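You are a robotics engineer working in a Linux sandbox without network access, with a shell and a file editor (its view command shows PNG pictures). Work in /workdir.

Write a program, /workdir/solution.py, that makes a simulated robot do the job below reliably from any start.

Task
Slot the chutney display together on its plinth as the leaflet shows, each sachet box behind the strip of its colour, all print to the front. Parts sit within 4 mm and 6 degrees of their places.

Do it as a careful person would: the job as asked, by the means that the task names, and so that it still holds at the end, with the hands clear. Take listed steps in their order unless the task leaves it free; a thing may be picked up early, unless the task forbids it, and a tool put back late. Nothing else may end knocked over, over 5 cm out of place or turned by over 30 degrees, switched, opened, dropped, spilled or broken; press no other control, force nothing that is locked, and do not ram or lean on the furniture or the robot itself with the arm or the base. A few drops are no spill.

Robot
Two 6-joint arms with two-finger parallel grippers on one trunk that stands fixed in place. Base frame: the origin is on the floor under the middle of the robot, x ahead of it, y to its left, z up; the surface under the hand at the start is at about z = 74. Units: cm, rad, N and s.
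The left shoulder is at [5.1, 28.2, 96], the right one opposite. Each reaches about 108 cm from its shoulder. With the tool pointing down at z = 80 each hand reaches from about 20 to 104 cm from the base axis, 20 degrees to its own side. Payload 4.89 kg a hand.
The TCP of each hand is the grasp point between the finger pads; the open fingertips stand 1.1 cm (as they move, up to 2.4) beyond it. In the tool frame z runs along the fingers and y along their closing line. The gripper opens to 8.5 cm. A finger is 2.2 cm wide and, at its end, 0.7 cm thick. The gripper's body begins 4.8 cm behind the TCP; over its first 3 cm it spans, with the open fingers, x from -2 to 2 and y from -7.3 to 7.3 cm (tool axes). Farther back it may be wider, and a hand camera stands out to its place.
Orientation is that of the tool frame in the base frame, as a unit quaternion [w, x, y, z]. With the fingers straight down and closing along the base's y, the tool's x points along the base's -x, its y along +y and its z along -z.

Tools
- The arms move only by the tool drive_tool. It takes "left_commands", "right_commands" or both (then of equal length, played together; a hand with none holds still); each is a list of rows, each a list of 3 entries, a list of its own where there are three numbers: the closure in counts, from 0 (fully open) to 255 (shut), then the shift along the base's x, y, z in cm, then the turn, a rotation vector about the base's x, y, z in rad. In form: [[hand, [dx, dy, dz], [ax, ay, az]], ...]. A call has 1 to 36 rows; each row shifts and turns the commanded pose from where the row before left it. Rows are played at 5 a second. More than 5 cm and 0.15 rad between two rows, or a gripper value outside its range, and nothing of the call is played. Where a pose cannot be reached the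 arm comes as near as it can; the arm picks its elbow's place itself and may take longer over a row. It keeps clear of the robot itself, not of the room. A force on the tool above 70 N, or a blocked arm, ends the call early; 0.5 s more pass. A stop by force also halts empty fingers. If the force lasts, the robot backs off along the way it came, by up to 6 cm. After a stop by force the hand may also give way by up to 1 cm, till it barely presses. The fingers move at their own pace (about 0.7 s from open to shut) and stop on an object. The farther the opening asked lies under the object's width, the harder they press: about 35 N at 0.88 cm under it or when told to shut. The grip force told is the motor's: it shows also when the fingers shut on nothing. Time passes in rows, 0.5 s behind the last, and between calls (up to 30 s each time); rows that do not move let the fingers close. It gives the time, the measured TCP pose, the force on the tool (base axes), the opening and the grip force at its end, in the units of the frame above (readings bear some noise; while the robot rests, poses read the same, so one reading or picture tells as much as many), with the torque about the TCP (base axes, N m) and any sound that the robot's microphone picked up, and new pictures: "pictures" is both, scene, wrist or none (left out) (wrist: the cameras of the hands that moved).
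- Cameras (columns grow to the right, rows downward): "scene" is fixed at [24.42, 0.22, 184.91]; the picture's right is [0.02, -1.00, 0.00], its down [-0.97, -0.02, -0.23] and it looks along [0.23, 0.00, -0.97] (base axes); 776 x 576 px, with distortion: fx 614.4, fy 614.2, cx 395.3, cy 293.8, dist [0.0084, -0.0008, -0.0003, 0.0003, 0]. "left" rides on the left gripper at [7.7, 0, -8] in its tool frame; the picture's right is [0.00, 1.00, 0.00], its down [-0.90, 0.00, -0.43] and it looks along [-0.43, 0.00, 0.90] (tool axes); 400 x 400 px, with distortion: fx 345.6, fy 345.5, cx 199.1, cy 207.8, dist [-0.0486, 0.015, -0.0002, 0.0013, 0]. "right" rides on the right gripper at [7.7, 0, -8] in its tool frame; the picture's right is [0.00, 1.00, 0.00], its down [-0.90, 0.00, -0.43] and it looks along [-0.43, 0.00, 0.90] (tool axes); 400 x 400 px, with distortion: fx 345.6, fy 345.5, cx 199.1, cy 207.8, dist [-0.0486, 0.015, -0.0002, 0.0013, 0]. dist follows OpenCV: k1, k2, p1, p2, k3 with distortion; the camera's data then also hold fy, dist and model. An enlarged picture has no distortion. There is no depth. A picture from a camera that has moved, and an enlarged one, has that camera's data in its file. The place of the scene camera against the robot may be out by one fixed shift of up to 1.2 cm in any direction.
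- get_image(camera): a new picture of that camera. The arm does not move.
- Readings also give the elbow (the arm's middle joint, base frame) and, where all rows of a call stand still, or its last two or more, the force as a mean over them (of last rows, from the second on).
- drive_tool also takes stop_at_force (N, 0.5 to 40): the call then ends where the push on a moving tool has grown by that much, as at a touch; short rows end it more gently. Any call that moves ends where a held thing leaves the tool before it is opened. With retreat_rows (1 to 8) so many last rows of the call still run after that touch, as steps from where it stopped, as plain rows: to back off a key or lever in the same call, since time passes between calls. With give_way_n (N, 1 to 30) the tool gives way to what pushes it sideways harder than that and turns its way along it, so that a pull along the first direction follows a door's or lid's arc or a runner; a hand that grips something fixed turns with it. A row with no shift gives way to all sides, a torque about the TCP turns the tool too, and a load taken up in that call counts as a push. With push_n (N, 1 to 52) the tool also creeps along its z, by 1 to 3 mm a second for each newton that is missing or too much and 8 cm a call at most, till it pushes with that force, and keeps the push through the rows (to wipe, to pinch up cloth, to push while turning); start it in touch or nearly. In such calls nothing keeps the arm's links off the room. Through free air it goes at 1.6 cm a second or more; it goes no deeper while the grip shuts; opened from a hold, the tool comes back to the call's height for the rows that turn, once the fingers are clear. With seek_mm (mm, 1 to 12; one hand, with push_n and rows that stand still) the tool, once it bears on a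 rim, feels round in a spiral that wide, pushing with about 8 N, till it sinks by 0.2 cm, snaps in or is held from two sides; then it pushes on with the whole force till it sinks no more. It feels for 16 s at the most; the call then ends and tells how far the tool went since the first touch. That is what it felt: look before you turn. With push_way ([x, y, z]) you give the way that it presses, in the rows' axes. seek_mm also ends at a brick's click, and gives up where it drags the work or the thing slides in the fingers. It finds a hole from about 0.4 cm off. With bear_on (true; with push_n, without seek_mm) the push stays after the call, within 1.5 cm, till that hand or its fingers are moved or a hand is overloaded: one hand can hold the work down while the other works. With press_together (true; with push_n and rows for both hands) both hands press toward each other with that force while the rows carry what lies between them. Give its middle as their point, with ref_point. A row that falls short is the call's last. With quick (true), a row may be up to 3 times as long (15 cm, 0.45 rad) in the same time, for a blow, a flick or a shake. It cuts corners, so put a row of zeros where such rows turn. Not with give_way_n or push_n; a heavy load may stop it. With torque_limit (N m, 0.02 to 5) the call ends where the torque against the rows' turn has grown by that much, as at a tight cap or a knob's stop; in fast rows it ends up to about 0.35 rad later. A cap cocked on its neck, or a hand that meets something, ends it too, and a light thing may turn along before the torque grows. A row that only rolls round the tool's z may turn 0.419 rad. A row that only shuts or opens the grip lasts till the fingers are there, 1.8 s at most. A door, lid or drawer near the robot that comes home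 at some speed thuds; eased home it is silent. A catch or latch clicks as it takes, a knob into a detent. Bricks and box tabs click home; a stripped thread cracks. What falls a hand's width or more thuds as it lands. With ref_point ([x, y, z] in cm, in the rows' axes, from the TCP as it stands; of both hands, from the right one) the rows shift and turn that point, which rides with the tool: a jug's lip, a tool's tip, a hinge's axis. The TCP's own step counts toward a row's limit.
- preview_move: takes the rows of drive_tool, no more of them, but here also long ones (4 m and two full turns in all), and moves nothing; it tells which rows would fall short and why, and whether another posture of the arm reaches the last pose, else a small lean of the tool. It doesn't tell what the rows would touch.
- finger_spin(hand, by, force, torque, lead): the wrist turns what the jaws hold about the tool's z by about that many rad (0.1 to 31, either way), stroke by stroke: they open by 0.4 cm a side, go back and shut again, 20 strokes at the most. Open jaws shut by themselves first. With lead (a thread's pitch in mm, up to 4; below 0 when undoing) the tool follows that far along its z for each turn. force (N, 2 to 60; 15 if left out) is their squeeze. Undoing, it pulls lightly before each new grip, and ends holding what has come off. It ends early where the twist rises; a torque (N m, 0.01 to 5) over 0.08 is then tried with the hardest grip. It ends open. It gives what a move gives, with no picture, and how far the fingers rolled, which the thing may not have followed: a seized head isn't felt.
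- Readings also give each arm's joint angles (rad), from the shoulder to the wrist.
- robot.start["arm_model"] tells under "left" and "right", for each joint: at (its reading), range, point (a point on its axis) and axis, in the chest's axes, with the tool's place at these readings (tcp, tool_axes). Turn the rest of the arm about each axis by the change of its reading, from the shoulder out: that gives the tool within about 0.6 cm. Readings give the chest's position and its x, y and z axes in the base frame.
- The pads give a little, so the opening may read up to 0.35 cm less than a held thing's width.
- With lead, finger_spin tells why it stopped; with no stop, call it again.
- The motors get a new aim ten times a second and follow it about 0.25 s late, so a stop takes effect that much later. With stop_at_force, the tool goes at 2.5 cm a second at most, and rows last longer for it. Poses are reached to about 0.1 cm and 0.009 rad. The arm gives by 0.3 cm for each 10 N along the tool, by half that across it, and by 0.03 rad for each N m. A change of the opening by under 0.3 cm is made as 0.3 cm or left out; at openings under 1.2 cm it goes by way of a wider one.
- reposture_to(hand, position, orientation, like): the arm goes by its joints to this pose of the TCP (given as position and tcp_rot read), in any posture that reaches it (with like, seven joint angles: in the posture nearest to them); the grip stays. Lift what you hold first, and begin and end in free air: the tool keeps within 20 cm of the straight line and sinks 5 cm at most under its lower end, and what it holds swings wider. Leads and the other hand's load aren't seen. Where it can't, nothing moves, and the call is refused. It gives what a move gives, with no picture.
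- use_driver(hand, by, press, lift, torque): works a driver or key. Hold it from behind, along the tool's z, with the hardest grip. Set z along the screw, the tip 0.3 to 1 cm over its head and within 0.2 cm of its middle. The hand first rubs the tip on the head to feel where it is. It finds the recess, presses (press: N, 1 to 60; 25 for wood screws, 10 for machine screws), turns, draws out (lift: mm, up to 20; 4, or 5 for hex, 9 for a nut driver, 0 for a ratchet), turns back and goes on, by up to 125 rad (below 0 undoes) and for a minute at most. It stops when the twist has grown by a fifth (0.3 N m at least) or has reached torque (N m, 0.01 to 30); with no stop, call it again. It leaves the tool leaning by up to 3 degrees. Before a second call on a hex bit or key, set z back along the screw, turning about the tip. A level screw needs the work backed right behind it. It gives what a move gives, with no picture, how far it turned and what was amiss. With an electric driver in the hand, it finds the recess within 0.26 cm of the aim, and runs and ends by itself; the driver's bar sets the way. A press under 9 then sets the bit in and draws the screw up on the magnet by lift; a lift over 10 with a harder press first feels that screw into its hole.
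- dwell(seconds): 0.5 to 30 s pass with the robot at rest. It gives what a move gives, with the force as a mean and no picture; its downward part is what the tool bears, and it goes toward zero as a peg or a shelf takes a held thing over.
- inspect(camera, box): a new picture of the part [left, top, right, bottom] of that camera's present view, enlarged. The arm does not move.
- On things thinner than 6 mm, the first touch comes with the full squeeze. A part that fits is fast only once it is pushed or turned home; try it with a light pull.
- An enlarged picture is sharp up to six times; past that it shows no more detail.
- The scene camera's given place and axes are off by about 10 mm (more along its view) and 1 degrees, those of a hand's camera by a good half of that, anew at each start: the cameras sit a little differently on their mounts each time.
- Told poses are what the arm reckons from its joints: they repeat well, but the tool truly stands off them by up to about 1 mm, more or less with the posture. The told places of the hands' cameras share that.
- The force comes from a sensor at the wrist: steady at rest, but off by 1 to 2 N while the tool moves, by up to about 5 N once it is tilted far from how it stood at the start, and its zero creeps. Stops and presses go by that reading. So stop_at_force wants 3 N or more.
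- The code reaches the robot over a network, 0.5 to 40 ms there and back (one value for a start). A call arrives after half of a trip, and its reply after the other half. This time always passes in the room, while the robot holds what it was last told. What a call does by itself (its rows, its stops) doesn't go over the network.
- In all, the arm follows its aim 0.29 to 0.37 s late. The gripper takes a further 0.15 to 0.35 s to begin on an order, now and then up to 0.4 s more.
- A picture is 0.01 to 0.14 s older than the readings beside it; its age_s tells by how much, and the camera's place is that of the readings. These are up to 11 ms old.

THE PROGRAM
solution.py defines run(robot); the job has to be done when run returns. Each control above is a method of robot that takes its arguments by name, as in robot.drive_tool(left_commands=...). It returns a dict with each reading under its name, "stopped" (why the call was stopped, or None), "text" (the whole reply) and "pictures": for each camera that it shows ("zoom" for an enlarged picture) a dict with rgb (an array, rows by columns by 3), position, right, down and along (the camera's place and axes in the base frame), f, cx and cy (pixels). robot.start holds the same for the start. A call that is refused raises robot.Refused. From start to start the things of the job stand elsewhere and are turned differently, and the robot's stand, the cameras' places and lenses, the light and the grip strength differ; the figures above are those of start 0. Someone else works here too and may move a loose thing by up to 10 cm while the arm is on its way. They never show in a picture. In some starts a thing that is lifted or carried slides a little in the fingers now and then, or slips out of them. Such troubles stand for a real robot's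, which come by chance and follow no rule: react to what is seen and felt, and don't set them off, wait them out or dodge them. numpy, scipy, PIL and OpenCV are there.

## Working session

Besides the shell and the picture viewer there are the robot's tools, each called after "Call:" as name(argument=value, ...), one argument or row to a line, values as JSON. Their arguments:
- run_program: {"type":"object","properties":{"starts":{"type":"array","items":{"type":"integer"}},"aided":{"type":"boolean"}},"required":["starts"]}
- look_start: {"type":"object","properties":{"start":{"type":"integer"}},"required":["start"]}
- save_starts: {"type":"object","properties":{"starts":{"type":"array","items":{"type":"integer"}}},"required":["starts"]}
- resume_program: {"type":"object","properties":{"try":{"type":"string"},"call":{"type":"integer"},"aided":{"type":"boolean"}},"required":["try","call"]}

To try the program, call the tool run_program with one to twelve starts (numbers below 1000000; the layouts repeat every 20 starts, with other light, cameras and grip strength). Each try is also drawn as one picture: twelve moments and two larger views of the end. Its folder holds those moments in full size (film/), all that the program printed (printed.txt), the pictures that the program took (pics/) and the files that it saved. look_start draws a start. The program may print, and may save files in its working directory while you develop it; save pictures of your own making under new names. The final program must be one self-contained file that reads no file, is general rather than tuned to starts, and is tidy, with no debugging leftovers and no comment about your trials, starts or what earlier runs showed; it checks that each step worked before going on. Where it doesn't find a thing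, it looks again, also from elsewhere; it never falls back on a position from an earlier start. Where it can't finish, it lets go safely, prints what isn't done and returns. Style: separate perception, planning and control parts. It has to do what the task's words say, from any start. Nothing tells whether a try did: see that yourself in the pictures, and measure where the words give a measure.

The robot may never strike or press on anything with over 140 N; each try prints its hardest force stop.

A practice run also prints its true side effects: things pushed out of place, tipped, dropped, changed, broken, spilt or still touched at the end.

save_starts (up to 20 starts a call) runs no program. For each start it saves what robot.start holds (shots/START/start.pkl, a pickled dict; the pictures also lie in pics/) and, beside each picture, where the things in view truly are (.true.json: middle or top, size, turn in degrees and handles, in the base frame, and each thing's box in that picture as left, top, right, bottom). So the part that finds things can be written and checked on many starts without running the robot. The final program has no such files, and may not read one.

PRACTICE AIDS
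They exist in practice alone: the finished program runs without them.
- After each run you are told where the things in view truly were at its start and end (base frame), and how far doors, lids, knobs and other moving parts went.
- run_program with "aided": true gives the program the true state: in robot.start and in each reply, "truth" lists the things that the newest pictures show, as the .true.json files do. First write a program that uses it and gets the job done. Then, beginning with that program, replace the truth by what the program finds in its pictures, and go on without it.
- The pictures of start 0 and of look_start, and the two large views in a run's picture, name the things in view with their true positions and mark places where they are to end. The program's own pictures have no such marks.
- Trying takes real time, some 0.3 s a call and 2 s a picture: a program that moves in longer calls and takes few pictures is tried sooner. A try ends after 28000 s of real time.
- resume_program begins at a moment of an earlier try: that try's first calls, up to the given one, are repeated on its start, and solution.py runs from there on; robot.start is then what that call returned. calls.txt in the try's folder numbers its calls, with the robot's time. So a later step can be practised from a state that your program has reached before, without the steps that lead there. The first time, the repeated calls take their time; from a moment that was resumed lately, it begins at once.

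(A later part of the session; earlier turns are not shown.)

```bash
cd /workdir && cat src/45_grasps.py src/50_control.py
```

```text
# ---- Grasps ----

SHIFTS = (0, 2.2, -2.2)  # of a grip along the part
SHALLOW_BITE, DEEP_BITE = 1.4, 3.0
REGRASP_COST = 2.0
MOST_OVERSTEP = 18.0
PITCHES = ((0, 0.25, 0), (0, -0.25, 0))  # turns of the hand about the line in which its fingers close
LEANS = ((0.1, 0, 0), (-0.1, 0, 0))      # and about the part's length

# Where a part that lies on its face can be gripped across: points between the pads, closing direction, width.
CROSSWISE = {
    RIBS: ([(-8.6, 0, 2.95)], UP, 5.9),
    STRIPS: ([(x, 0, 3.0) for x in (-9.2, -4.5, 4.5, 9.2)], UP, 6.0),
    BOXES: ([(x, 0, 2.8) for x in (-5, -2.2, 2.2, 5)], UP, 5.6),
    FLAGS: ([(0, 0, z) for z in (7, 9, 11)], np.array([1.0, 0, 0]), 0.8),
}


@dataclass(frozen=True, eq=False)
class Grasp:
    """A way to take a part. Its poses are the tool's, in the part's frame."""
    way: list         # by which the open fingers come to the part as it lies
    grip: np.ndarray  # once the part is held
    width: float      # of the part between the pads
    opening: float    # of the fingers on their way
    depth: float      # how far the part stands up between them
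    cost: float       # how much worse it is than the plainest grasp
    final: bool       # whether the part can be set into its place so

    @property
    def ready(self):
        return backed(self.way[0], self.depth + 2.5)

    @property
    def tips(self):
        return apply(self.grip, finger_reach(self.width) * UP)


def pinch(tips, along, across, width):
    """The tool pose with its fingertips at a point, pointing along one direction and closing across the other."""
    return pose_from_axes(tips - finger_reach(width) * along, np.cross(across, along), across, along)


def grasps_from_above(kind, shifts=(0,), lift=0.0):
    """The usual grasps, with the camera over either end. For tight rows there are narrower ones too."""
    ways = [(kind.width + 2.2, 0, 0)]  # opening, step aside, lean about the part's length
    if kind is BOXES:
        ways = [(3.9, 0, 0)] + [(3.3, aside, 0) for aside in (0, -0.1, 0.1)]
    elif kind is TREADS:
        ways = [(5.9, 0, 0)] + [(5.4, 0, lean) for lean in (0, 0.1, -0.1)]
    x, y, z = np.add(kind.grip, lift * UP)
    depth = (STEP_HEIGHTS[-1] + BOARD if kind is RIBS else kind.shape.upper[2]) - z
    for rank, (opening, aside, lean) in enumerate(ways):
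        for shift, end in itertools.product((0,) if kind is FLAGS else shifts, (1, -1)):
            tips = pose((shift + (x * end if x < 0 else x), y, z), (lean, 0, 0))
            grip = tips @ pinch(np.zeros(3), -UP, (0, -end, 0), kind.width)
            yield Grasp([shifted(grip, (0, aside, 0))], grip, kind.width, opening, depth,
                        0.1 * (rank + abs(shift)), True)


def slanted(kind, grasps, turns):
    """Variants of grasps from above with the hand tipped, for where the arm has no room for the plain ones."""
    part = Body(kind.shape, None)
    for grasp, turn in itertools.product(grasps, turns):
        T = pose(grasp.tips, turn) @ pose(-grasp.tips)
        if min(gaps(T @ grasp.way[0], grasp.opening, [part])) > 0.05:
            yield replace(grasp, way=[T @ grasp.way[0]], grip=T @ grasp.grip, cost=grasp.cost + 0.4)


def grasps_by_faces(kind):
    """Grasps of a flat part by its two faces, from all round its outline."""
    shape = kind.shape
    size = shape.upper - shape.lower
    normal, width = np.eye(3)[size.argmin()], size.min()
    for angle, offset in itertools.product(np.arange(8) * np.pi / 4, (0, 2.2, -2.2, 4.5, -4.5, 7, -7, 9, -9)):
        along = Rotation.from_rotvec(angle * normal).apply((1, 0, 0))
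        beside = np.cross(normal, along)
        line = shape.centre + offset * beside + np.arange(-16, 16, 0.1)[:, None] * along
        line = line[shape.distance(line) < 0.05]
        for bite, side in itertools.product((DEEP_BITE, SHALLOW_BITE) if len(line) else (), (1, -1)):
            tips = line[0] + bite * along
            pad = np.array([tips - a * along + b * beside for a in (0.1, 0.6, 1.1) for b in (-0.9, -0.3, 0.3, 0.9)])
            if np.mean(shape.distance(pad) < 0.05) > 0.7:
                grip = pinch(tips, along, side * normal, width)
                cost = 0.5 + 0.06 * np.linalg.norm(tips - shape.centre) + 0.2 * (DEEP_BITE - bite)
                final = (kind in BOARDS and along[2] < -0.99 and abs(tips[0] - kind.grip[0]) < 6
                         and (kind is not STRIPS or bite == SHALLOW_BITE))
                for extra in (2.0, 1.1):
                    yield Grasp([grip], grip, width, width + extra, bite, cost + 0.3 * (2.0 - extra), final)


def grasps_by_edges(kind):
    """Grasps across a part's breadth, from over either face."""
    points, across, width = CROSSWISE[kind]
    length = np.cross((0, 1, 0), across)
    leans = (0, 0.15, -0.15, 0.3, -0.3) if kind in (RIBS, STRIPS) else (0,)
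    for point, face, side, beyond, lean in itertools.product(points, (1, -1), (1, -1), (1.05, 0.25, 0.1), leans):
        along = np.array([0.0, face, 0.0])
        grip = pose(point, lean * length) @ pinch(beyond * along, along, side * across, width)
        cost = 0.5 + 0.06 * np.linalg.norm(point - kind.shape.centre) + 2 * abs(lean) + 0.1 / (0.1 + beyond)
        yield Grasp([grip], grip, width, width + 1.4, beyond + kind.shape.thickness / 2, cost, False)


def scoops(shape, grasp):
    """Variants of a grasp by the faces for a board that lies too flat for it.

    The fingers come in steeper than the board lies. The lower one raises the near edge till both are in line.
    """
    along, across = grasp.grip[:3, 2], grasp.grip[:3, 1]
    for top, slant in itertools.product((1, -1), np.radians((20, 28, 36))):
        near = grasp.tips - grasp.depth * along - top * across * BOARD / 2
        far = near + along * ((shape.points - near) @ along).max()
        arc = [pose(far, angle * top * np.cross(across, along)) @ pose(-far) for angle in np.linspace(0, slant, 6)]
        opening = (BOARD + grasp.depth * np.sin(slant)) / np.cos(slant) + 1
        last = arc[-1] @ grasp.grip @ pose((0, top * (opening - BOARD) / 2, 0))
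        way = [shifted(last, apply(T, near) - apply(arc[-1], near)) for T in arc]
        yield replace(grasp, way=[way[0] @ pose((0, -0.3 * top, 0))] + way, opening=opening,
                      cost=grasp.cost + 0.5 + 1.5 * slant)


@functools.lru_cache(maxsize=None)
def all_grasps(kind):
    """The grasps of a part that lies any way up. What a tread lies on is not known, so the tips stay above that."""
    grasps = list(grasps_from_above(kind, SHIFTS, -kind.grip[2] if kind is TREADS else 0.0))
    grasps += list(slanted(kind, grasps, PITCHES))
    by_faces = [] if kind is FLAGS else list(grasps_by_faces(kind))
    for grasp in by_faces:
        if kind in BOARDS and grasp.opening > 2 and np.abs(grasp.grip[:3, 2]).max() > 0.99:
            grasps += scoops(kind.shape, grasp)
    return grasps + by_faces + (list(grasps_by_edges(kind)) if kind in CROSSWISE else [])


def gaps(tool, opening, obstacles):
    """Yields how far the hand is from each obstacle."""
    for body, shape in itertools.product(obstacles, hand_shapes(opening)):
        yield gap(shape, tool, body.shape, body.pose)


def plan_grasps(kind, body, place, obstacles, side):
    """Yields ways for the arm on this side to take a stored body and set it at the place, best first.

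    Of those with room enough, the plainest comes first, with the camera away from the other arm.
    """
    plain = list(grasps_from_above(kind))
    for grasps in (plain, slanted(kind, plain, LEANS + PITCHES if kind is TREADS else PITCHES)):
        rated = []
        for grasp in grasps:
            tool, set_down = body.pose @ grasp.way[0], place @ grasp.grip
            room = min(gaps(tool, grasp.opening, obstacles), default=np.inf)
            if room > 0.05 and workable(tool) and workable(set_down):
                rated.append(((-min(room, 0.3), round(grasp.cost, 2), side * set_down[1, 0] < -0.5), grasp))
        yield from (grasp for _, grasp in sorted(rated, key=lambda entry: entry[0]))


def crowds(board, strip):
    """Whether a taller board leaves the hand no room to take the strip."""
    grasp = next(grasps_from_above(STRIPS))
    return min(gaps(strip.pose @ grasp.grip, grasp.opening, [board])) < 0.3


class Site:
    """The room in which a hand works: over the table and among known bodies.

    Other things may stand beyond its sides (the least and the greatest y). The table may end before its front,
    and a wall may stand beyond its back.
    """

    def __init__(self, table, sides, front, back, obstacles):
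        self.table, self.sides, self.front, self.back, self.obstacles = table, sides, front, back, obstacles

    def buried(self, points):
        """How many of the points lie within obstacles."""
        return sum((body.shape.distance(apply(inverse(body.pose), points)) == 0).sum() for body in self.obstacles)

    def openness(self, body):
        """A measure of the room round a body, between the tall obstacles and the back."""
        tall = [other for other in self.obstacles if other.corners[:, 2].max() > self.table + 4]
        room = [gap(body.shape, body.pose, other.shape, other.pose) for other in tall]
        return np.minimum(room + [self.back - body.corners[:, 0].max()], 8).sum()

    def outside(self, points):
        """How far the points reach out at the sides."""
        return np.maximum(self.sides[0] - points[:, 1], points[:, 1] - self.sides[1]).max(initial=0)

    def overstep(self, tool, opening):
        """How far the low part of the hand reaches out at the sides; infinite where the arm passes the back."""
        if reach_ahead(tool, opening) > self.back:
            return np.inf
        points = apply(tool, hand_points(opening))
        return self.outside(points[points[:, 2] < self.table + 22])

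    def clear(self, tools, opening, margin, further=()):
        """Whether the hand keeps the margin at all these poses, from some further bodies too."""
        points = hand_points(opening)
        return all(apply(tool, points)[:, 2].min() > self.table + margin
                   and all(room > margin for room in gaps(tool, opening, [*further, *self.obstacles]))
                   for tool in tools)

    def allows(self, grasp, body, margin):
        """Whether the hand can come down to the body for this grasp, and shut."""
        way, ready = [body.pose @ T for T in grasp.way], body.pose @ grasp.ready
        coming = [way[0], backed(way[0], 1.5), ready] + [raised(ready, height) for height in (4, 9, 15)]
        return (self.clear(coming, grasp.opening, margin, [body]) and self.clear(way[2::2], grasp.opening, margin)
                and self.clear([backed(way[-1], 0.2)], grasp.width, 0.1))


def plan_rescues(kind, body, place, site, failed):
    """Yields grasps that have room by a body that lies any way up, best first.

    failed lists grasps and where the body lay for them. They are not repeated there, and count against their like.
    """
    spent = [grasp for grasp, T in failed if same_spot(kind.shape, T, body.pose, 1.0)]
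    rated = []
    for grasp in all_grasps(kind):
        tool = body.pose @ grasp.way[0]
        overstep = site.overstep(tool, grasp.opening)
        if workable(tool) and overstep < MOST_OVERSTEP and grasp not in spent:
            cost = (grasp.cost + np.linalg.norm(tool_angles(tool)[1:]) + 0.25 * overstep
                    + REGRASP_COST * (not fit_to_set(grasp, place))
                    + sum(np.linalg.norm(grasp.tips - other.tips) < 3 for other, _ in failed))
            rated += [(cost, 0.35, grasp), (cost + 0.7, 0.08, grasp)]
    for _, margin, grasp in sorted(rated, key=lambda entry: entry[0]):
        handovers = (plan_handovers(kind, grasp, grasp.grip, place, side) for side in (1, -1))
        if site.allows(grasp, body, margin) and (fit_to_set(grasp, place) or any(handovers)):
            yield grasp


def fit_to_set(grasp, place):
    return grasp.final and workable(place @ grasp.grip)


def plan_handovers(kind, grasp, tool, place, side):
    """Ways to pass on a part that the hand on this side holds with the tool at this pose in the part's frame.

    Each is the other hand's grasp, and the part's pose about the middle between the hands. These slant in
    from their own sides. The best comes first.
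    """
    rated = []
    hand = [Body(shape, None, Joint(tool)) for shape in hand_shapes(grasp.width + 1.5)]
    for taking in grasps_from_above(kind, SHIFTS):
        grip = taking.grip
        if taking.opening > kind.width + 1 and fit_to_set(taking, place) and 0.85 > tool[:3, 2] @ grip[:3, 2] > -0.37:
            room = min(min(gaps(backed(grip, distance), taking.opening, hand)) for distance in (0, 4))
            up = -unit(tool[:3, 2] + grip[:3, 2])
            left = side * unit(grip[:3, 2] - tool[:3, 2])
            middle = pose_from_axes((tool + grip)[:3, 3] / 2, np.cross(left, up), left, up)
            for turn in (0, 0.45, -0.45):
                T = upright(0, 0, 0, turn) @ inverse(middle)
                if room > 0.8 and workable(T @ tool) and workable(T @ grip):
                    rated.append((taking.cost + abs(turn) - 0.3 * min(room, 2.5), taking, T))
    return [entry[1:] for entry in sorted(rated, key=lambda entry: entry[0])]


# ---- Sliding a part that cannot be gripped ----

@dataclass(frozen=True, eq=False)
class Shove:
    """A way to slide a body with the shut fingers."""
    start: np.ndarray  # of the tool
    shift: np.ndarray
    on_top: bool       # whether the fingers drag it by its top rather than push on its edge
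    moved: Body        # as it then lies


def pushing(body, site, way, moved, distance):
    """The shove that pushes on the body's edge from behind its middle, or None."""
    offsets = apply(body.pose, body.shape.points) - body.centre
    in_line = offsets[np.abs(offsets @ np.cross(UP, way)) < 1.1]
    ahead = in_line @ way
    behind = body.centre + (ahead.min() - 1.9) * way + in_line[ahead < ahead.min() + 0.6, 2].max() * UP
    shift = (distance + 1.2) * way
    for depth, turn in itertools.product((1.2, 0.7, 0.35, 0.2), np.radians((90, -90, 0, 180))):
        start = backed(tool_pose(behind - depth * UP, np.arctan2(way[1], way[0]) + turn), finger_reach(0))
        track = [shifted(start, share * shift) for share in np.linspace(0, 1, 5)]
        if (workable(start) and max(site.overstep(T, 0) for T in track[::4]) < 6 and site.clear(track, 0, 0.1)
                and site.clear([raised(start, height) for height in (0, 3, 8)], 0, 0.1, [body])):
            return Shove(start, shift, False, moved)
    return None


def dragging(body, site, way, moved, distance):
    """The shove that drags the body by the top of its middle, or None."""
    plumb = body.centre + np.arange(12, -1, -0.05)[:, None] * UP
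    tips = plumb[body.shape.distance(apply(inverse(body.pose), plumb)).argmin()]
    for heading in np.radians((0, 90, -90, 45, -45)):
        start = backed(tool_pose(tips, heading), finger_reach(0))
        track = [shifted(start, share * distance * way) for share in (0, 0.5, 1)]
        if site.overstep(track[-1], 0) < 1 and site.clear([raised(start, 8)] + track, 0, 0.1):
            return Shove(start, distance * way, True, moved)
    return None


def plan_shoves(body, site):
    """The ways to slide a body past the obstacles: pushes before drags, and short ones before long ones.

    A board that stands in a slot is left there. The header stays on what it lies on, as it cannot be taken
    off the bare table.
    """
    T, points = body.pose, apply(body.pose, body.shape.points)
    if T[2, 2] > 0.98 and site.buried(points + 0.25 * UP) > 20:
        return []
    length = unit(T[:3, np.abs(T[2, :3]).argmin()] * (1, 1, 0))
    ways = Rotation.from_rotvec(np.outer(np.radians((0, 180, 90, -90, 45, -45, 135, -135)), UP)).apply(length)
    under = np.array([[*body.centre[:2], points[:, 2].min() - 0.6]])
    shoves = []
    for distance, way in itertools.product((3, 4.5, 6.5, 9, 12), ways):
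        moved = Body(body.shape, body.colour, Joint(shifted(T, distance * way)))
        rubs = [site.buried(points + step * way + 0.25 * UP) for step in np.arange(0, distance + 0.1, 0.5)]
        drops = body.shape is HEADER and site.buried(under + (distance + 1.5) * way) < site.buried(under)
        leaves = (site.outside(points + distance * way) > site.outside(points) + 1
                  or moved.centre[0] < min(site.front, body.centre[0]))
        if max(rubs) <= rubs[0] + 2 and not drops and not leaves:
            shoves.append(pushing(body, site, way, moved, distance) or dragging(body, site, way, moved, distance))
    return sorted(filter(None, shoves), key=lambda shove: shove.on_top)


# ======================================================================================
# Control
# ======================================================================================

TRAVEL, CARRY, APPROACH, CREEP = 4.5, 3.0, 0.5, 0.25  # cm a row
COUNTS_PER_CM = 255 / FULLY_OPEN
MOST_ROWS = 36
FORCE_ERROR = 3.0  # of the wrist's sensor, in N for each rad that the tool is tilted


class Setback(Exception):
    """A step did not work out."""


class OutOfReach(Setback):
    """An arm cannot get to where a step needs it."""


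@dataclass
class Load:
    """A part in the hand."""
    part: Part
    body: Body          # rides with the tool
    grasp: Grasp
    origin: np.ndarray  # where it was gripped
    home: np.ndarray    # where it stood in its holder

    @property
    def in_hand(self):
        return chain_pose(self.body.chain[1:])


class Arm:
    """One arm with its gripper and its camera. Both arms share the dict of readings."""

    def __init__(self, robot, readings, name):
        self.robot, self.readings, self.name = robot, readings, name
        self.side = 1 if name == "left" else -1
        self.aim = self.pose
        self.closure = 0
        self.load, self.lost_hold = None, False
        self.mount = Joint(np.eye(4))
        self.tint = None
        self.first_view = View(robot.start["pictures"][name], self.mount)
        self.first_pose = self.pose

    @property
    def pose(self):
        w, x, y, z = self.readings[f"{self.name}_tcp_rot"]
        return pose(self.readings[f"{self.name}_position"], Rotation.from_quat([x, y, z, w]).as_rotvec())

    @property
    def width(self):
        return self.readings[f"{self.name}_width"]

    @property
    def force(self):
        return np.array(self.readings[f"{self.name}_contact_force"])

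    @property
    def holding(self):
        """Whether the fingers press on something as wide as the load."""
        width = self.load.grasp.width
        pressing = self.readings[f"{self.name}_grip_force"] > 2 and not self.lost_hold
        return pressing and 0.4 * width < self.width < width + 0.3

    def check_load(self):
        """Takes the load's body along to where the tool is, and makes sure that it is still held."""
        self.load.body.chain[0].T = self.pose
        if not self.holding:
            raise Setback("it slipped out of the fingers")

    def grip(self, part, grasp, home):
        """Shuts the fingers on a part, which becomes the load."""
        self.set_opening(grasp.width - part.kind.squeeze_across(grasp.width))
        body = held(part, self.pose, inverse(grasp.grip))
        self.load = Load(part, body, grasp, body.pose, home)
        if not self.holding:
            self.wait(2)
        log("gripped", self.width, self.readings[f"{self.name}_grip_force"], self.force)  #DEV

    def release(self, farther=3.0):
        """Opens the fingers a little and draws them back off the load."""
        load, self.load = self.load, None
        self.set_opening(max(load.grasp.width, self.width) + load.part.kind.slack)
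        self.move([backed(self.aim, load.grasp.depth + farther)], APPROACH, guard=8)

    def carrying(self, in_hand, goal):
        """The tool pose that brings a held part's foot to the goal's with no further turn."""
        return shifted(self.aim, (goal - self.pose @ in_hand)[:3, 3])

    def _rows(self, goals, pace, turn):
        rows, last = [], self.aim
        for goal in goals:
            for step in steps_between(last, whole_steps(last, goal), pace, turn):
                rows.append([self.closure, (step - last)[:3, 3].tolist(), turn_of(step @ inverse(last)).tolist()])
                last = step
        return rows, last

    def _still(self, count):
        return [[self.closure, [0, 0, 0], [0, 0, 0]]] * count

    def _play(self, rows, **options):
        for first in range(0, len(rows), MOST_ROWS):
            try:
                reply = self.robot.drive_tool(**{f"{self.name}_commands": rows[first:first + MOST_ROWS]}, **options)
            except self.robot.Refused as refusal:
                raise Setback(f"a move was refused ({refusal})")
            self.readings.update(reply)
            if reply["stopped"]:
                self.lost_hold |= "left the tool" in reply["stopped"]
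                log(self.name, "stopped:", reply["stopped"][:70], reply[f"{self.name}_position"], reply[f"{self.name}_contact_force"], self.width)  #DEV
                return False
        return True

    def can_reach(self, goals):
        rows, _ = self._rows(goals, pace=60, turn=0.8)
        text = rows and self.robot.preview_move(**{f"{self.name}_commands": rows})["text"]  #DEV
        if rows and "short" in text: log("   preview", self.name, goals[-1][:3, 3], np.degrees(tool_angles(goals[-1])), text[:330].replace("\n", " "))  #DEV
        return not rows or "short" not in text  #DEV
        return not rows or "short" not in self.robot.preview_move(**{f"{self.name}_commands": rows})["text"]

    def move(self, goals, pace=TRAVEL, guard=None):
        """Goes through the poses, stopping at a touch of `guard` N. Returns whether it got to the last."""
        rows, last = self._rows(goals, pace, turn=0.12)
        if not rows:
            return True
        allowance = FORCE_ERROR * np.linalg.norm(tool_angles(self.aim)[1:])
        finished = self._play(rows + self._still(2), **({"stop_at_force": guard + allowance} if guard else {}))
        miss = difference(last, self.pose)
        shift, turn = np.linalg.norm(miss[:3]), np.linalg.norm(miss[3:])
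        # The tilt is carried on from the command, so that the drive's rounding of it does not add up.
        sent, reached = tool_angles(last), tool_angles(self.pose)
        if finished and (shift >= 0.6 or turn >= 0.03): log("SHORT", self.name, miss, self.readings["text"][:420].replace("\n", " "))  #DEV
        tilt = sent[1:] if np.linalg.norm((sent - reached)[1:]) < DRIVE_STEP[3] else reached[1:]
        self.aim = tool_pose(self.pose[:3, 3], reached[0], tilt)
        return finished and shift < 0.6 and turn < 0.03

    def feel_in(self, force):
        """Presses down and feels round in a small spiral for the opening."""
        self._play(self._still(2), push_n=force, push_way=[0, 0, -1], seek_mm=3)
        log("feel", self.readings["text"][:self.readings["text"].find("time")][:300].replace("\n", " "), self.pose[:3, 3] - self.aim[:3, 3])  #DEV
        self.aim = shifted(self.aim, (self.pose - self.aim)[:3, 3])

    def rub(self, shift, force):
        """Moves the tool sideways while it presses along its fingers."""
        rows, _ = self._rows([shifted(self.aim, shift)], APPROACH, turn=0.12)
        self._play(rows + self._still(2), push_n=force)
        self.aim = shifted(self.aim, (self.pose - self.aim)[:3, 3])

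    def go(self, goals, pace=TRAVEL):
        """A move through free air, which has to arrive."""
        if not self.move(goals, pace):
            raise Setback(f"the {self.name} arm did not get where it was sent")

    def set_opening(self, opening):
        closure = int(np.clip(round((FULLY_OPEN - opening) * COUNTS_PER_CM), 0, 255))
        if closure != self.closure:
            self.closure, self.lost_hold = closure, False
            self._play(self._still(2))

    def wait(self, seconds):
        self.readings.update(self.robot.dwell(seconds=seconds))

    def outline(self):
        """The gripper as a body that may hide things."""
        return Body(gripper_shape(round(max(self.width, 0), 1)), None, Joint(self.pose))

    def picture(self, points=None):
        """A new picture, enlarged on the points if these fill only a part of it."""
        if points is not None:
            pixels = self.first_view.project(apply(self.first_pose @ inverse(self.pose), points))
            size = self.first_view.size
            half = max(np.ptp(pixels, axis=0).max() / 2 + 18, 70)
            if half < 0.43 * size.min():
                middle = np.clip((pixels.min(0) + pixels.max(0)) / 2, half, size - half)
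                box = [int(value) for value in np.r_[middle - half, middle + half]]
                return truth_note(self.robot.inspect(camera=self.name, box=box))["pictures"]["zoom"]  #DEV
                return self.robot.inspect(camera=self.name, box=box)["pictures"]["zoom"]
        return truth_note(self.robot.get_image(camera=self.name))["pictures"][self.name]  #DEV
        return self.robot.get_image(camera=self.name)["pictures"][self.name]
```

```bash
cd /workdir && sed -n 1,420p src/60_job.py
```

```text
# ======================================================================================
# The job
# ======================================================================================

TABLE_GUESS = 74.0
FIRST_BACK = 70.0     # the greatest x to which an arm may come till the kit has been seen
BEHIND_PLINTH, BEHIND_KIT = 27.0, 10.0  # and from then on
CLEAR_HEIGHT = 24.0   # over the table: an empty hand travels at least this high
SURVEY_HEIGHT = 40.0
SURVEY_SPOTS = ((44, -5), (36, -32), (36, 30), (54, -40), (56, 30), (26, -5), (26, 26), (70, 34),
                (66, -28), (26, -35), (44, 10), (62, 0), (44, -52), (44, 48))
CALIBRATION_VIEWS = ((0, 25, 42), (0, 2, 34), (-70, 24, 37), (40, 24, 37), (-25, 42, 42))  # heading, slant, distance
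HANDOVER_SPOTS = ((46, 0), (54, 0), (38, 0))
HEAVIEST_PART = 3.5
DRAG_FORCE = 4.0
ATTEMPTS, FLAG_ATTEMPTS, SHOVES = 10, 16, 5
NUDGES = ((0, 0), (0, 0), (0.12, 0), (-0.12, 0), (0, -0.12), (0, 0.12))
FLAG_REST = pose((0, -0.1, 0.03), (-0.005, 0.014, 0))  # from its place: leaning lightly on the walls of its hole

# How far things may be from where they are expected: three shifts and three turns.
PLINTH_PLAY = (0.25, 0.25, 0.15, 0.0005, 0.0005, 0.008)
SEATED_PLAY = {
    RIBS: (0.04, 0.03, 0.02, 0.012, 0.001, 0.002),
    BOXES: (0.15, 0.1, 0.03, 0.002, 0.002, 0.008),
    FLAGS: (0.05, 0.05, 0.03, 0.03, 0.03, 0.008),
    **dict.fromkeys((TREADS, STRIPS, HEADERS), (0.15, 0.1, 0.03, 0.015, 0.002, 0.008)),
}
UNSEATED_PLAY = (0.4, 0.4, 0.4, 0.04, 0.04, 0.04)
OWN_VIEW_PLAY = (0.02, 0.02, 0.04, 0.0005, 0.0005, 0.0005)
OTHER_VIEW_PLAY = (0.12, 0.12, 0.12, 0.002, 0.002, 0.002)
HANDOVER_PLAY = (0.3, 0.3, 0.3, 0.02, 0.02, 0.02)


class PlinthMoved(Setback):
    """The display is not where it was."""


@dataclass(eq=False)
class Stray:
    """A part that is neither in its holder nor known to be in its place."""
    part: Part
    body: Body        # where it was last known to be
    home: np.ndarray  # where it stood in its holder
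    views: list = ()  # those that show it there; none while it is lost


class Job:
    """What is known of the table, and the steps that build the display."""

    def __init__(self, robot):
        readings = dict(robot.start)
        self.left, self.right = (Arm(robot, readings, name) for name in ("left", "right"))
        self.plinth = self.stand = self.sides = self.front = None
        self.back = FIRST_BACK
        self.loose, self.strays = [], []
        self.placed, self.homes = {}, {}
        self.setbacks, self.tried = 0, []  # with the present part

    # ---- What stands where ----

    @property
    def table(self):
        return self.plinth.pose[2, 3] if self.plinth else TABLE_GUESS

    @property
    def display(self):
        return ([self.plinth] if self.plinth else []) + list(self.placed.values())

    @property
    def scene(self):
        return self.display + self.loose + [stray.body for stray in self.strays if stray.views]

    @property
    def floor(self):
        """The height under which a looking hand does not go."""
        return max([self.table + CLEAR_HEIGHT] + [body.corners[:, 2].max() + 2 for body in self.scene])

    @property
    def all_located(self):
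        return not self.missing() and all(stray.views for stray in self.strays)

    def loose_like(self, part):
        return list(filter(part.looks_like, self.loose))

    def site(self, body):
        """The room for a hand that works on the body."""
        others = [other for other in self.scene + [self.stand] if other and other is not body]
        return Site(self.table, self.sides, self.front, self.back, nearest_first(others, body.centre))

    def near(self, body):
        """The loose body and its neighbours."""
        return [other for other in self.loose if np.linalg.norm(other.centre - body.centre) < 9]

    def missing(self):
        """For each sort of part that is still needed but not located, one such part and their number."""
        needed, in_hand = {}, [arm.load.part for arm in (self.left, self.right) if arm.load]
        for part in PARTS:
            if part not in self.placed and part not in in_hand:
                needed.setdefault((part.kind, part.colour), []).append(part)
        known = self.loose + [stray.body for stray in self.strays]
        counts = [(parts[0], len(parts) - sum(map(parts[0].looks_like, known))) for parts in needed.values()]
        return [(part, count) for part, count in counts if count > 0]

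    def rib_offsets(self, part):
        """How far each rib is out, through its lean and its play, where the part meets it."""
        _, y, z = part.place[:3, 3]
        points = [np.array([x, y, z + part.kind.entry]) for x in RIB_PLACES]
        return np.array([apply(self.placed[rib].chain[1].T @ inverse(rib.place), point) - point
                         for rib, point in zip(PARTS, points)])

    def place_of(self, part):
        """Where the part belongs now: what the ribs carry goes with them."""
        if part.kind in (RIBS, FLAGS):
            return self.plinth.pose @ part.place
        offsets = self.rib_offsets(part)
        return self.plinth.pose @ shifted(part.place, (offsets.min(0) + offsets.max(0)) * (0.5, 0.5, 0))

    # ---- Getting about ----

    def other(self, arm):
        return self.right if arm is self.left else self.left

    def path_to(self, arm, goal):
        top = highest_near(arm.aim[:3, 3], goal[:3, 3], 12, self.scene)
        lowest = swept(hand_points(0), arm.aim, goal)[:, 2].min()
        return route(arm.aim, goal, max(self.table + CLEAR_HEIGHT, top + 2) + 0.6 - lowest)

    def travel(self, arm, goals):
        """Takes an empty hand to the first of the poses that it can reach and that has room behind it."""
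        for goal in goals:
            if reach_ahead(goal, FULLY_OPEN) > self.back:
                continue
            if np.all(np.abs(difference(goal, arm.aim)) < (0.15,) * 3 + (0.015,) * 3):
                return
            self.make_room(self.other(arm), goal, 19)
            path = self.path_to(arm, goal)
            if arm.can_reach(path):
                return arm.go(path)
        raise OutOfReach(f"the {arm.name} arm could not reach")

    def descend(self, arm, goal):
        """Takes an empty hand to over the goal, and down to it with care."""
        self.make_room(self.other(arm), goal)
        arm.go(self.path_to(arm, goal)[:2])
        if not arm.move([goal], APPROACH, guard=6):
            raise Setback("the hand touched something on its way down")

    def arms_for(self, spot):
        """Both arms, the one on the spot's side first."""
        beside = spot[1] - self.plinth.centre[1]
        left = spot[1] > 5 if abs(beside) < 17 else beside > 0
        return (self.left, self.right) if left else (self.right, self.left)

    def park(self, arm):
        arm.go(self.path_to(arm, tool_pose((42, 46 * arm.side, self.table + SURVEY_HEIGHT))))

    def make_room(self, arm, spot, distance=34):
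        """Parks an empty hand that is near the spot or beyond it."""
        offset = arm.aim[:2, 3] - spot[:2, 3]
        if not arm.load and (np.linalg.norm(offset) < distance or offset[1] * arm.side < 0):
            self.park(arm)

    def look(self, arm, points=None):
        other = self.other(arm)
        screens = [arm.outline(), other.outline(), Body(CAMERA, None, Joint(other.pose))]
        return View(arm.picture(points), arm.mount, screens, arm.tint)

    def survey_views(self):
        """Yields views of the table from one spot after the other."""
        for x, y in SURVEY_SPOTS:
            arm = self.left if y > 0 else self.right
            goal = tool_pose((min(x, self.back - 10), y, self.table + SURVEY_HEIGHT))
            self.make_room(self.other(arm), goal, 28)
            if arm.can_reach(self.path_to(arm, goal)):
                self.travel(arm, [goal])
                arm.set_opening(FULLY_OPEN)
                yield self.look(arm)

    def views_round(self, spot):
        """Views of a spot on the table from all round."""
        arm, other = self.arms_for(spot)
        self.make_room(other, pose(spot), 45)
        arm.set_opening(FULLY_OPEN)
        views = []
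        for heading in np.radians((-120, -60, 0, 60, 120)):
            with contextlib.suppress(OutOfReach):
                self.travel(arm, [viewpoint(spot + 3 * UP, heading, np.radians(slant), 42, self.floor)
                                  for slant in (30, 18)])
                views.append(self.look(arm))
        return views

    # ---- Finding things ----

    def set_up(self):
        """Finds the plinth and calibrates both hand cameras on it."""
        for arm in (self.left, self.right):
            self.travel(arm, [tool_pose((44, 22 * arm.side, self.table + SURVEY_HEIGHT))])
        for view in self.survey_views():
            self.plinth = find_plinth(view, TABLE_GUESS)
            if self.plinth:
                self.back = self.plinth.centre[0] + BEHIND_PLINTH
                if all(self.calibrate(arm) for arm in (self.right, self.left)):
                    return
            self.plinth, self.back = None, FIRST_BACK
        raise Setback("the plinth was not found")

    def calibrate(self, arm):
        self.make_room(self.other(arm), self.plinth.pose, 45)
        views = []
        for heading, slant, distance in CALIBRATION_VIEWS:
            target = apply(self.plinth.pose, (0, 0, PLINTH_TOP))
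            self.travel(arm, [viewpoint(target, np.radians(heading * arm.side + turn), np.radians(slant), distance,
                                        self.floor) for turn in (0, 20, -20, 45, -45)])
            views.append(self.look(arm))
        self.travel(arm, [tool_pose(self.plinth.pose[:3, 3] + (3, 0, PLINTH_TOP + 6))])
        views.append(self.look(arm))
        arm.mount.T = np.eye(4)
        arm.tint = np.median([view.tint for view in views], axis=0)
        ok = calibrate(views, arm.mount, self.plinth)  #DEV
        log("calibrated", arm.name, ok, difference(np.eye(4), arm.mount.T), show(self.plinth)); return ok  #DEV
        return calibrate(views, arm.mount, self.plinth)

    def search(self, view):
        """Adds the missing parts that the view shows to the loose ones."""
        while found := find(view, self.missing(), self.table, self.scene):
            self.loose += found
        log("search: missing", [(p.name, n) for p, n in self.missing()])  #DEV

    def survey(self, part=None):
        """Looks over the table till this part, or else every part, is located."""
        for view in self.survey_views():
            self.search(view)
            if not self.missing() or (part and self.loose_like(part)):
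                return

    def resurvey(self, spot):
        """Forgets the loose parts round a spot and finds them anew. Those that no longer stand count as strays."""
        forgotten = [body for body in self.loose if np.linalg.norm(body.centre - spot) < 32]
        self.loose = [body for body in self.loose if body not in forgotten]
        self.survey()
        for part, count in self.missing():
            for body in nearest_first(filter(part.looks_like, forgotten), spot)[:count]:
                self.strays.append(Stray(part, body, body.pose))

    def mislaid(self, part, body):
        """The setback for a loose body that is not as it was seen. After an earlier setback it counts as a stray."""
        if self.setbacks:
            self.loose.remove(body)
            self.strays.append(Stray(part, body, body.pose))
        self.resurvey(body.centre)
        return Setback("it was no longer where it had been seen")

    def inspect(self, arm, part, body):
        """Looks at a loose part afresh, measures it and reads which way its print faces. Returns the view.

        A tread has no print and counts as facing like the plinth. After repeated setbacks it looks from elsewhere.
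        """
        arm.set_opening(FULLY_OPEN)
        self.make_room(self.other(arm), body.pose)
        goals = inspection_poses(body, self.floor)
        self.travel(arm, goals[self.setbacks // 2:] + goals)
        if self.missing():
            self.search(self.look(arm))
        near = self.near(body)
        view = self.look(arm, np.vstack([other.corners for other in near]))
        found = refit([view], near, self.scene, (12, 8, 5, 3, 2))
        log("inspect", show(body), body in found, len(found), len(near))  #DEV
        if body not in found:
            raise self.mislaid(part, body)
        if body.shape.print_area and not face_print_forward(view, body, self.scene):
            raise Setback("its print could not be made out")
        if body.shape is TREAD and body.pose[:3, 0] @ self.plinth.pose[:3, 0] < 0:
            body.chain[0].T = body.pose @ HALF_TURN
        return view

    def leads(self, stray):
        """Yields spots where a stray part may lie: under where it was last, then wherever its colour shows."""
        yield stray.body.centre
        for view in self.survey_views():
            spots = [spot for spot in patches_of(view, stray.part.colour, self.scene, self.table) if spot[0] < self.back]
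            yield from sorted(spots, key=lambda spot: np.linalg.norm(spot - stray.body.centre))

    def relocate(self, stray, spot, again=True):
        """Looks for a stray part from all round a spot, and again from round the part if it lies well off that."""
        spot = np.r_[spot[:2], self.table]
        views = self.views_round(spot)
        if len(views) < 2:
            return
        if stray.part.kind in BOARDS:
            self.stand = find_stand(views, stray.home, stray.part.colour, self.stand, self.table, self.scene)
        obstacles = self.site(stray.body).obstacles
        keep("locate", stray.part, stray.body.pose, views, obstacles, spot, _TRUTH)  #DEV
        body = locate(views, stray.part, stray.body.pose, obstacles, spot)
        log("LOCATED", stray.part.name, body and show(body), body and truth_error(self, body))  #DEV
        if body is None:
            return
        stray.body = body
        if again and np.linalg.norm((body.centre - spot)[:2]) > 12:
            return self.relocate(stray, body.centre, again=False)
        stray.views = views
        near = [other for other in self.loose if np.linalg.norm(other.centre - body.centre) < 16]
        for other in near:
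            other.chain[0].loosen(lies_loose(other.shape))
        matches = fit(views, near + [body], obstacles, (7, 5, 3, 2))
        dump("relocate", views[::2], matches)  #DEV

    def seek(self, stray):
        """Finds out how a stray part lies. One that has landed in its place is added to the display."""
        stray.views, searched = [], []
        for spot in self.leads(stray):
            if all(np.linalg.norm((spot - other)[:2]) > 12 for other in searched):
                searched.append(spot)
                self.relocate(stray, spot)
            if stray.views or len(searched) == ATTEMPTS:
                break
        miss = difference(self.place_of(stray.part), stray.body.pose)
        if stray.views and np.linalg.norm(miss[:3]) < 1 and np.linalg.norm(miss[3:]) < 0.12:
            watcher, other = self.arms_for(stray.body.centre)
            self.watch(watcher, stray.part)
            views, stray.views = stray.views, []
            if not self.accept(other, stray):
                stray.views = views

    def follow_plinth(self):
        """Finds the display again after it has been moved."""
        for view in self.survey_views():
            if follow_display(view, self.display):
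                return
        raise Setback("the plinth was not found again")

    # ---- Picking up ----

    def choose(self, part):
        """The loose body to use for this part."""
        if not any(map(part.looks_like, self.loose + [stray.body for stray in self.strays])):
            self.survey(part)
        if not self.loose_like(part):
            raise Setback("it was not found")
        return min(self.loose_like(part), key=lambda body: body.centre[0])

    def reaches(self, arm, body, grasp):
        """Whether the arm can follow the grasp's way, with some reach to spare."""
        way = [body.pose @ T for T in grasp.way]
        return arm.can_reach(self.path_to(arm, body.pose @ grasp.ready) + way + [backed(way[-1], -1.5)])

    def grasp_for(self, arm, part, body):
        """The best grasp of a stored body that the arm can reach."""
        obstacles = [other for other in self.scene if other is not body]
        for grasp in plan_grasps(part.kind, body, self.place_of(part), obstacles, arm.side):
            if self.reaches(arm, body, grasp):
                return grasp
        raise OutOfReach("no grasp of it has room and is in reach")

    def close_in(self, arm, body, grasp):
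        """Brings the open fingers from just before the body to where they grip it."""
        log("grasp", show(body), "opening %.1f" % grasp.opening, "width %.1f" % grasp.width, grasp.tips, grasp.final, len(grasp.way), np.degrees(tool_angles(body.pose @ grasp.way[0])))  #DEV
        arm.set_opening(grasp.opening)
        arm.go([body.pose @ grasp.ready])
        if not arm.move([body.pose @ T for T in grasp.way], APPROACH, guard=6):
            raise Setback("the fingers touched something on their way in")

    def lift(self, arm, unloaded):
        """Lifts what has just been gripped clear of its holder. unloaded is the force from before the grip."""
        arm.check_load()
        gripped, axis = arm.aim, arm.load.origin[:3, 2]
        free = arm.move([shifted(gripped, 3 * (axis if axis[2] > 0.99 else UP))], APPROACH, guard=12)
        log("lifted", free, arm.force - unloaded, arm.width)  #DEV
        mishap(self, arm, "lifted")  #DEV
        arm.check_load()
        if not free or (unloaded - arm.force)[2] > HEAVIEST_PART:
            arm.move([gripped], CREEP, guard=12)
            self.let_go(arm)
            raise Setback("it did not come free")

    def pick(self, arm, part, body):
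        """Takes a part out of its holder."""
        wide = self.inspect(arm, part, body)
        grasp = self.grasp_for(arm, part, body)
        arm.set_opening(grasp.opening)
        self.travel(arm, [body.pose @ grasp.ready])
        wide.chain[0].loosen(OTHER_VIEW_PLAY)
        if body not in refit([wide, self.look(arm)], self.near(body), self.scene, (6, 4, 3, 2)):
            raise self.mislaid(part, body)
        grasp = self.grasp_for(arm, part, body)
        self.close_in(arm, body, grasp)
        unloaded = arm.force
        arm.grip(part, grasp, upright(*body.pose[:3, 3], yaw_of(body.pose)))
        self.loose.remove(body)
        self.lift(arm, unloaded)

    def rescue_plan(self, stray, body):
        """An arm and the best grasp in its reach for a stray part that lies like the body, or None."""
        grasps = plan_rescues(stray.part.kind, body, self.place_of(stray.part), self.site(stray.body), self.tried)
        for grasp in itertools.islice(grasps, 12):
            for arm in self.arms_for(body.centre):
                if self.reaches(arm, body, grasp):
                    return arm, grasp
        return None

    def shove_plan(self, stray):
        """An arm and a shove that takes a stray part to where it can be gripped or, failing that, into the open."""
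        site = self.site(stray.body)
        shoves = plan_shoves(stray.body, site)
        useful = (shove for shove in shoves if self.rescue_plan(stray, shove.moved))
        others = sorted(shoves, key=lambda shove: 3 * shove.on_top - site.openness(shove.moved))
        for shove in itertools.chain(useful, others if self.setbacks > 1 else ()):
            for arm in self.arms_for(shove.moved.centre):
                if arm.can_reach(self.path_to(arm, shove.start) + [shifted(shove.start, shove.shift)]):
                    return arm, shove
        self.tried.clear()
        raise Setback("it lies where it cannot be gripped")

    def shove(self, stray):
        """Slides a stray part that cannot be gripped where it lies."""
        arm, shove = self.shove_plan(stray)
        log("shove", shove.shift, shove.on_top, shove.start[:3, 3], bool(self.rescue_plan(stray, shove.moved)))  #DEV
        arm.set_opening(0)
        self.descend(arm, raised(shove.start, 1))
```

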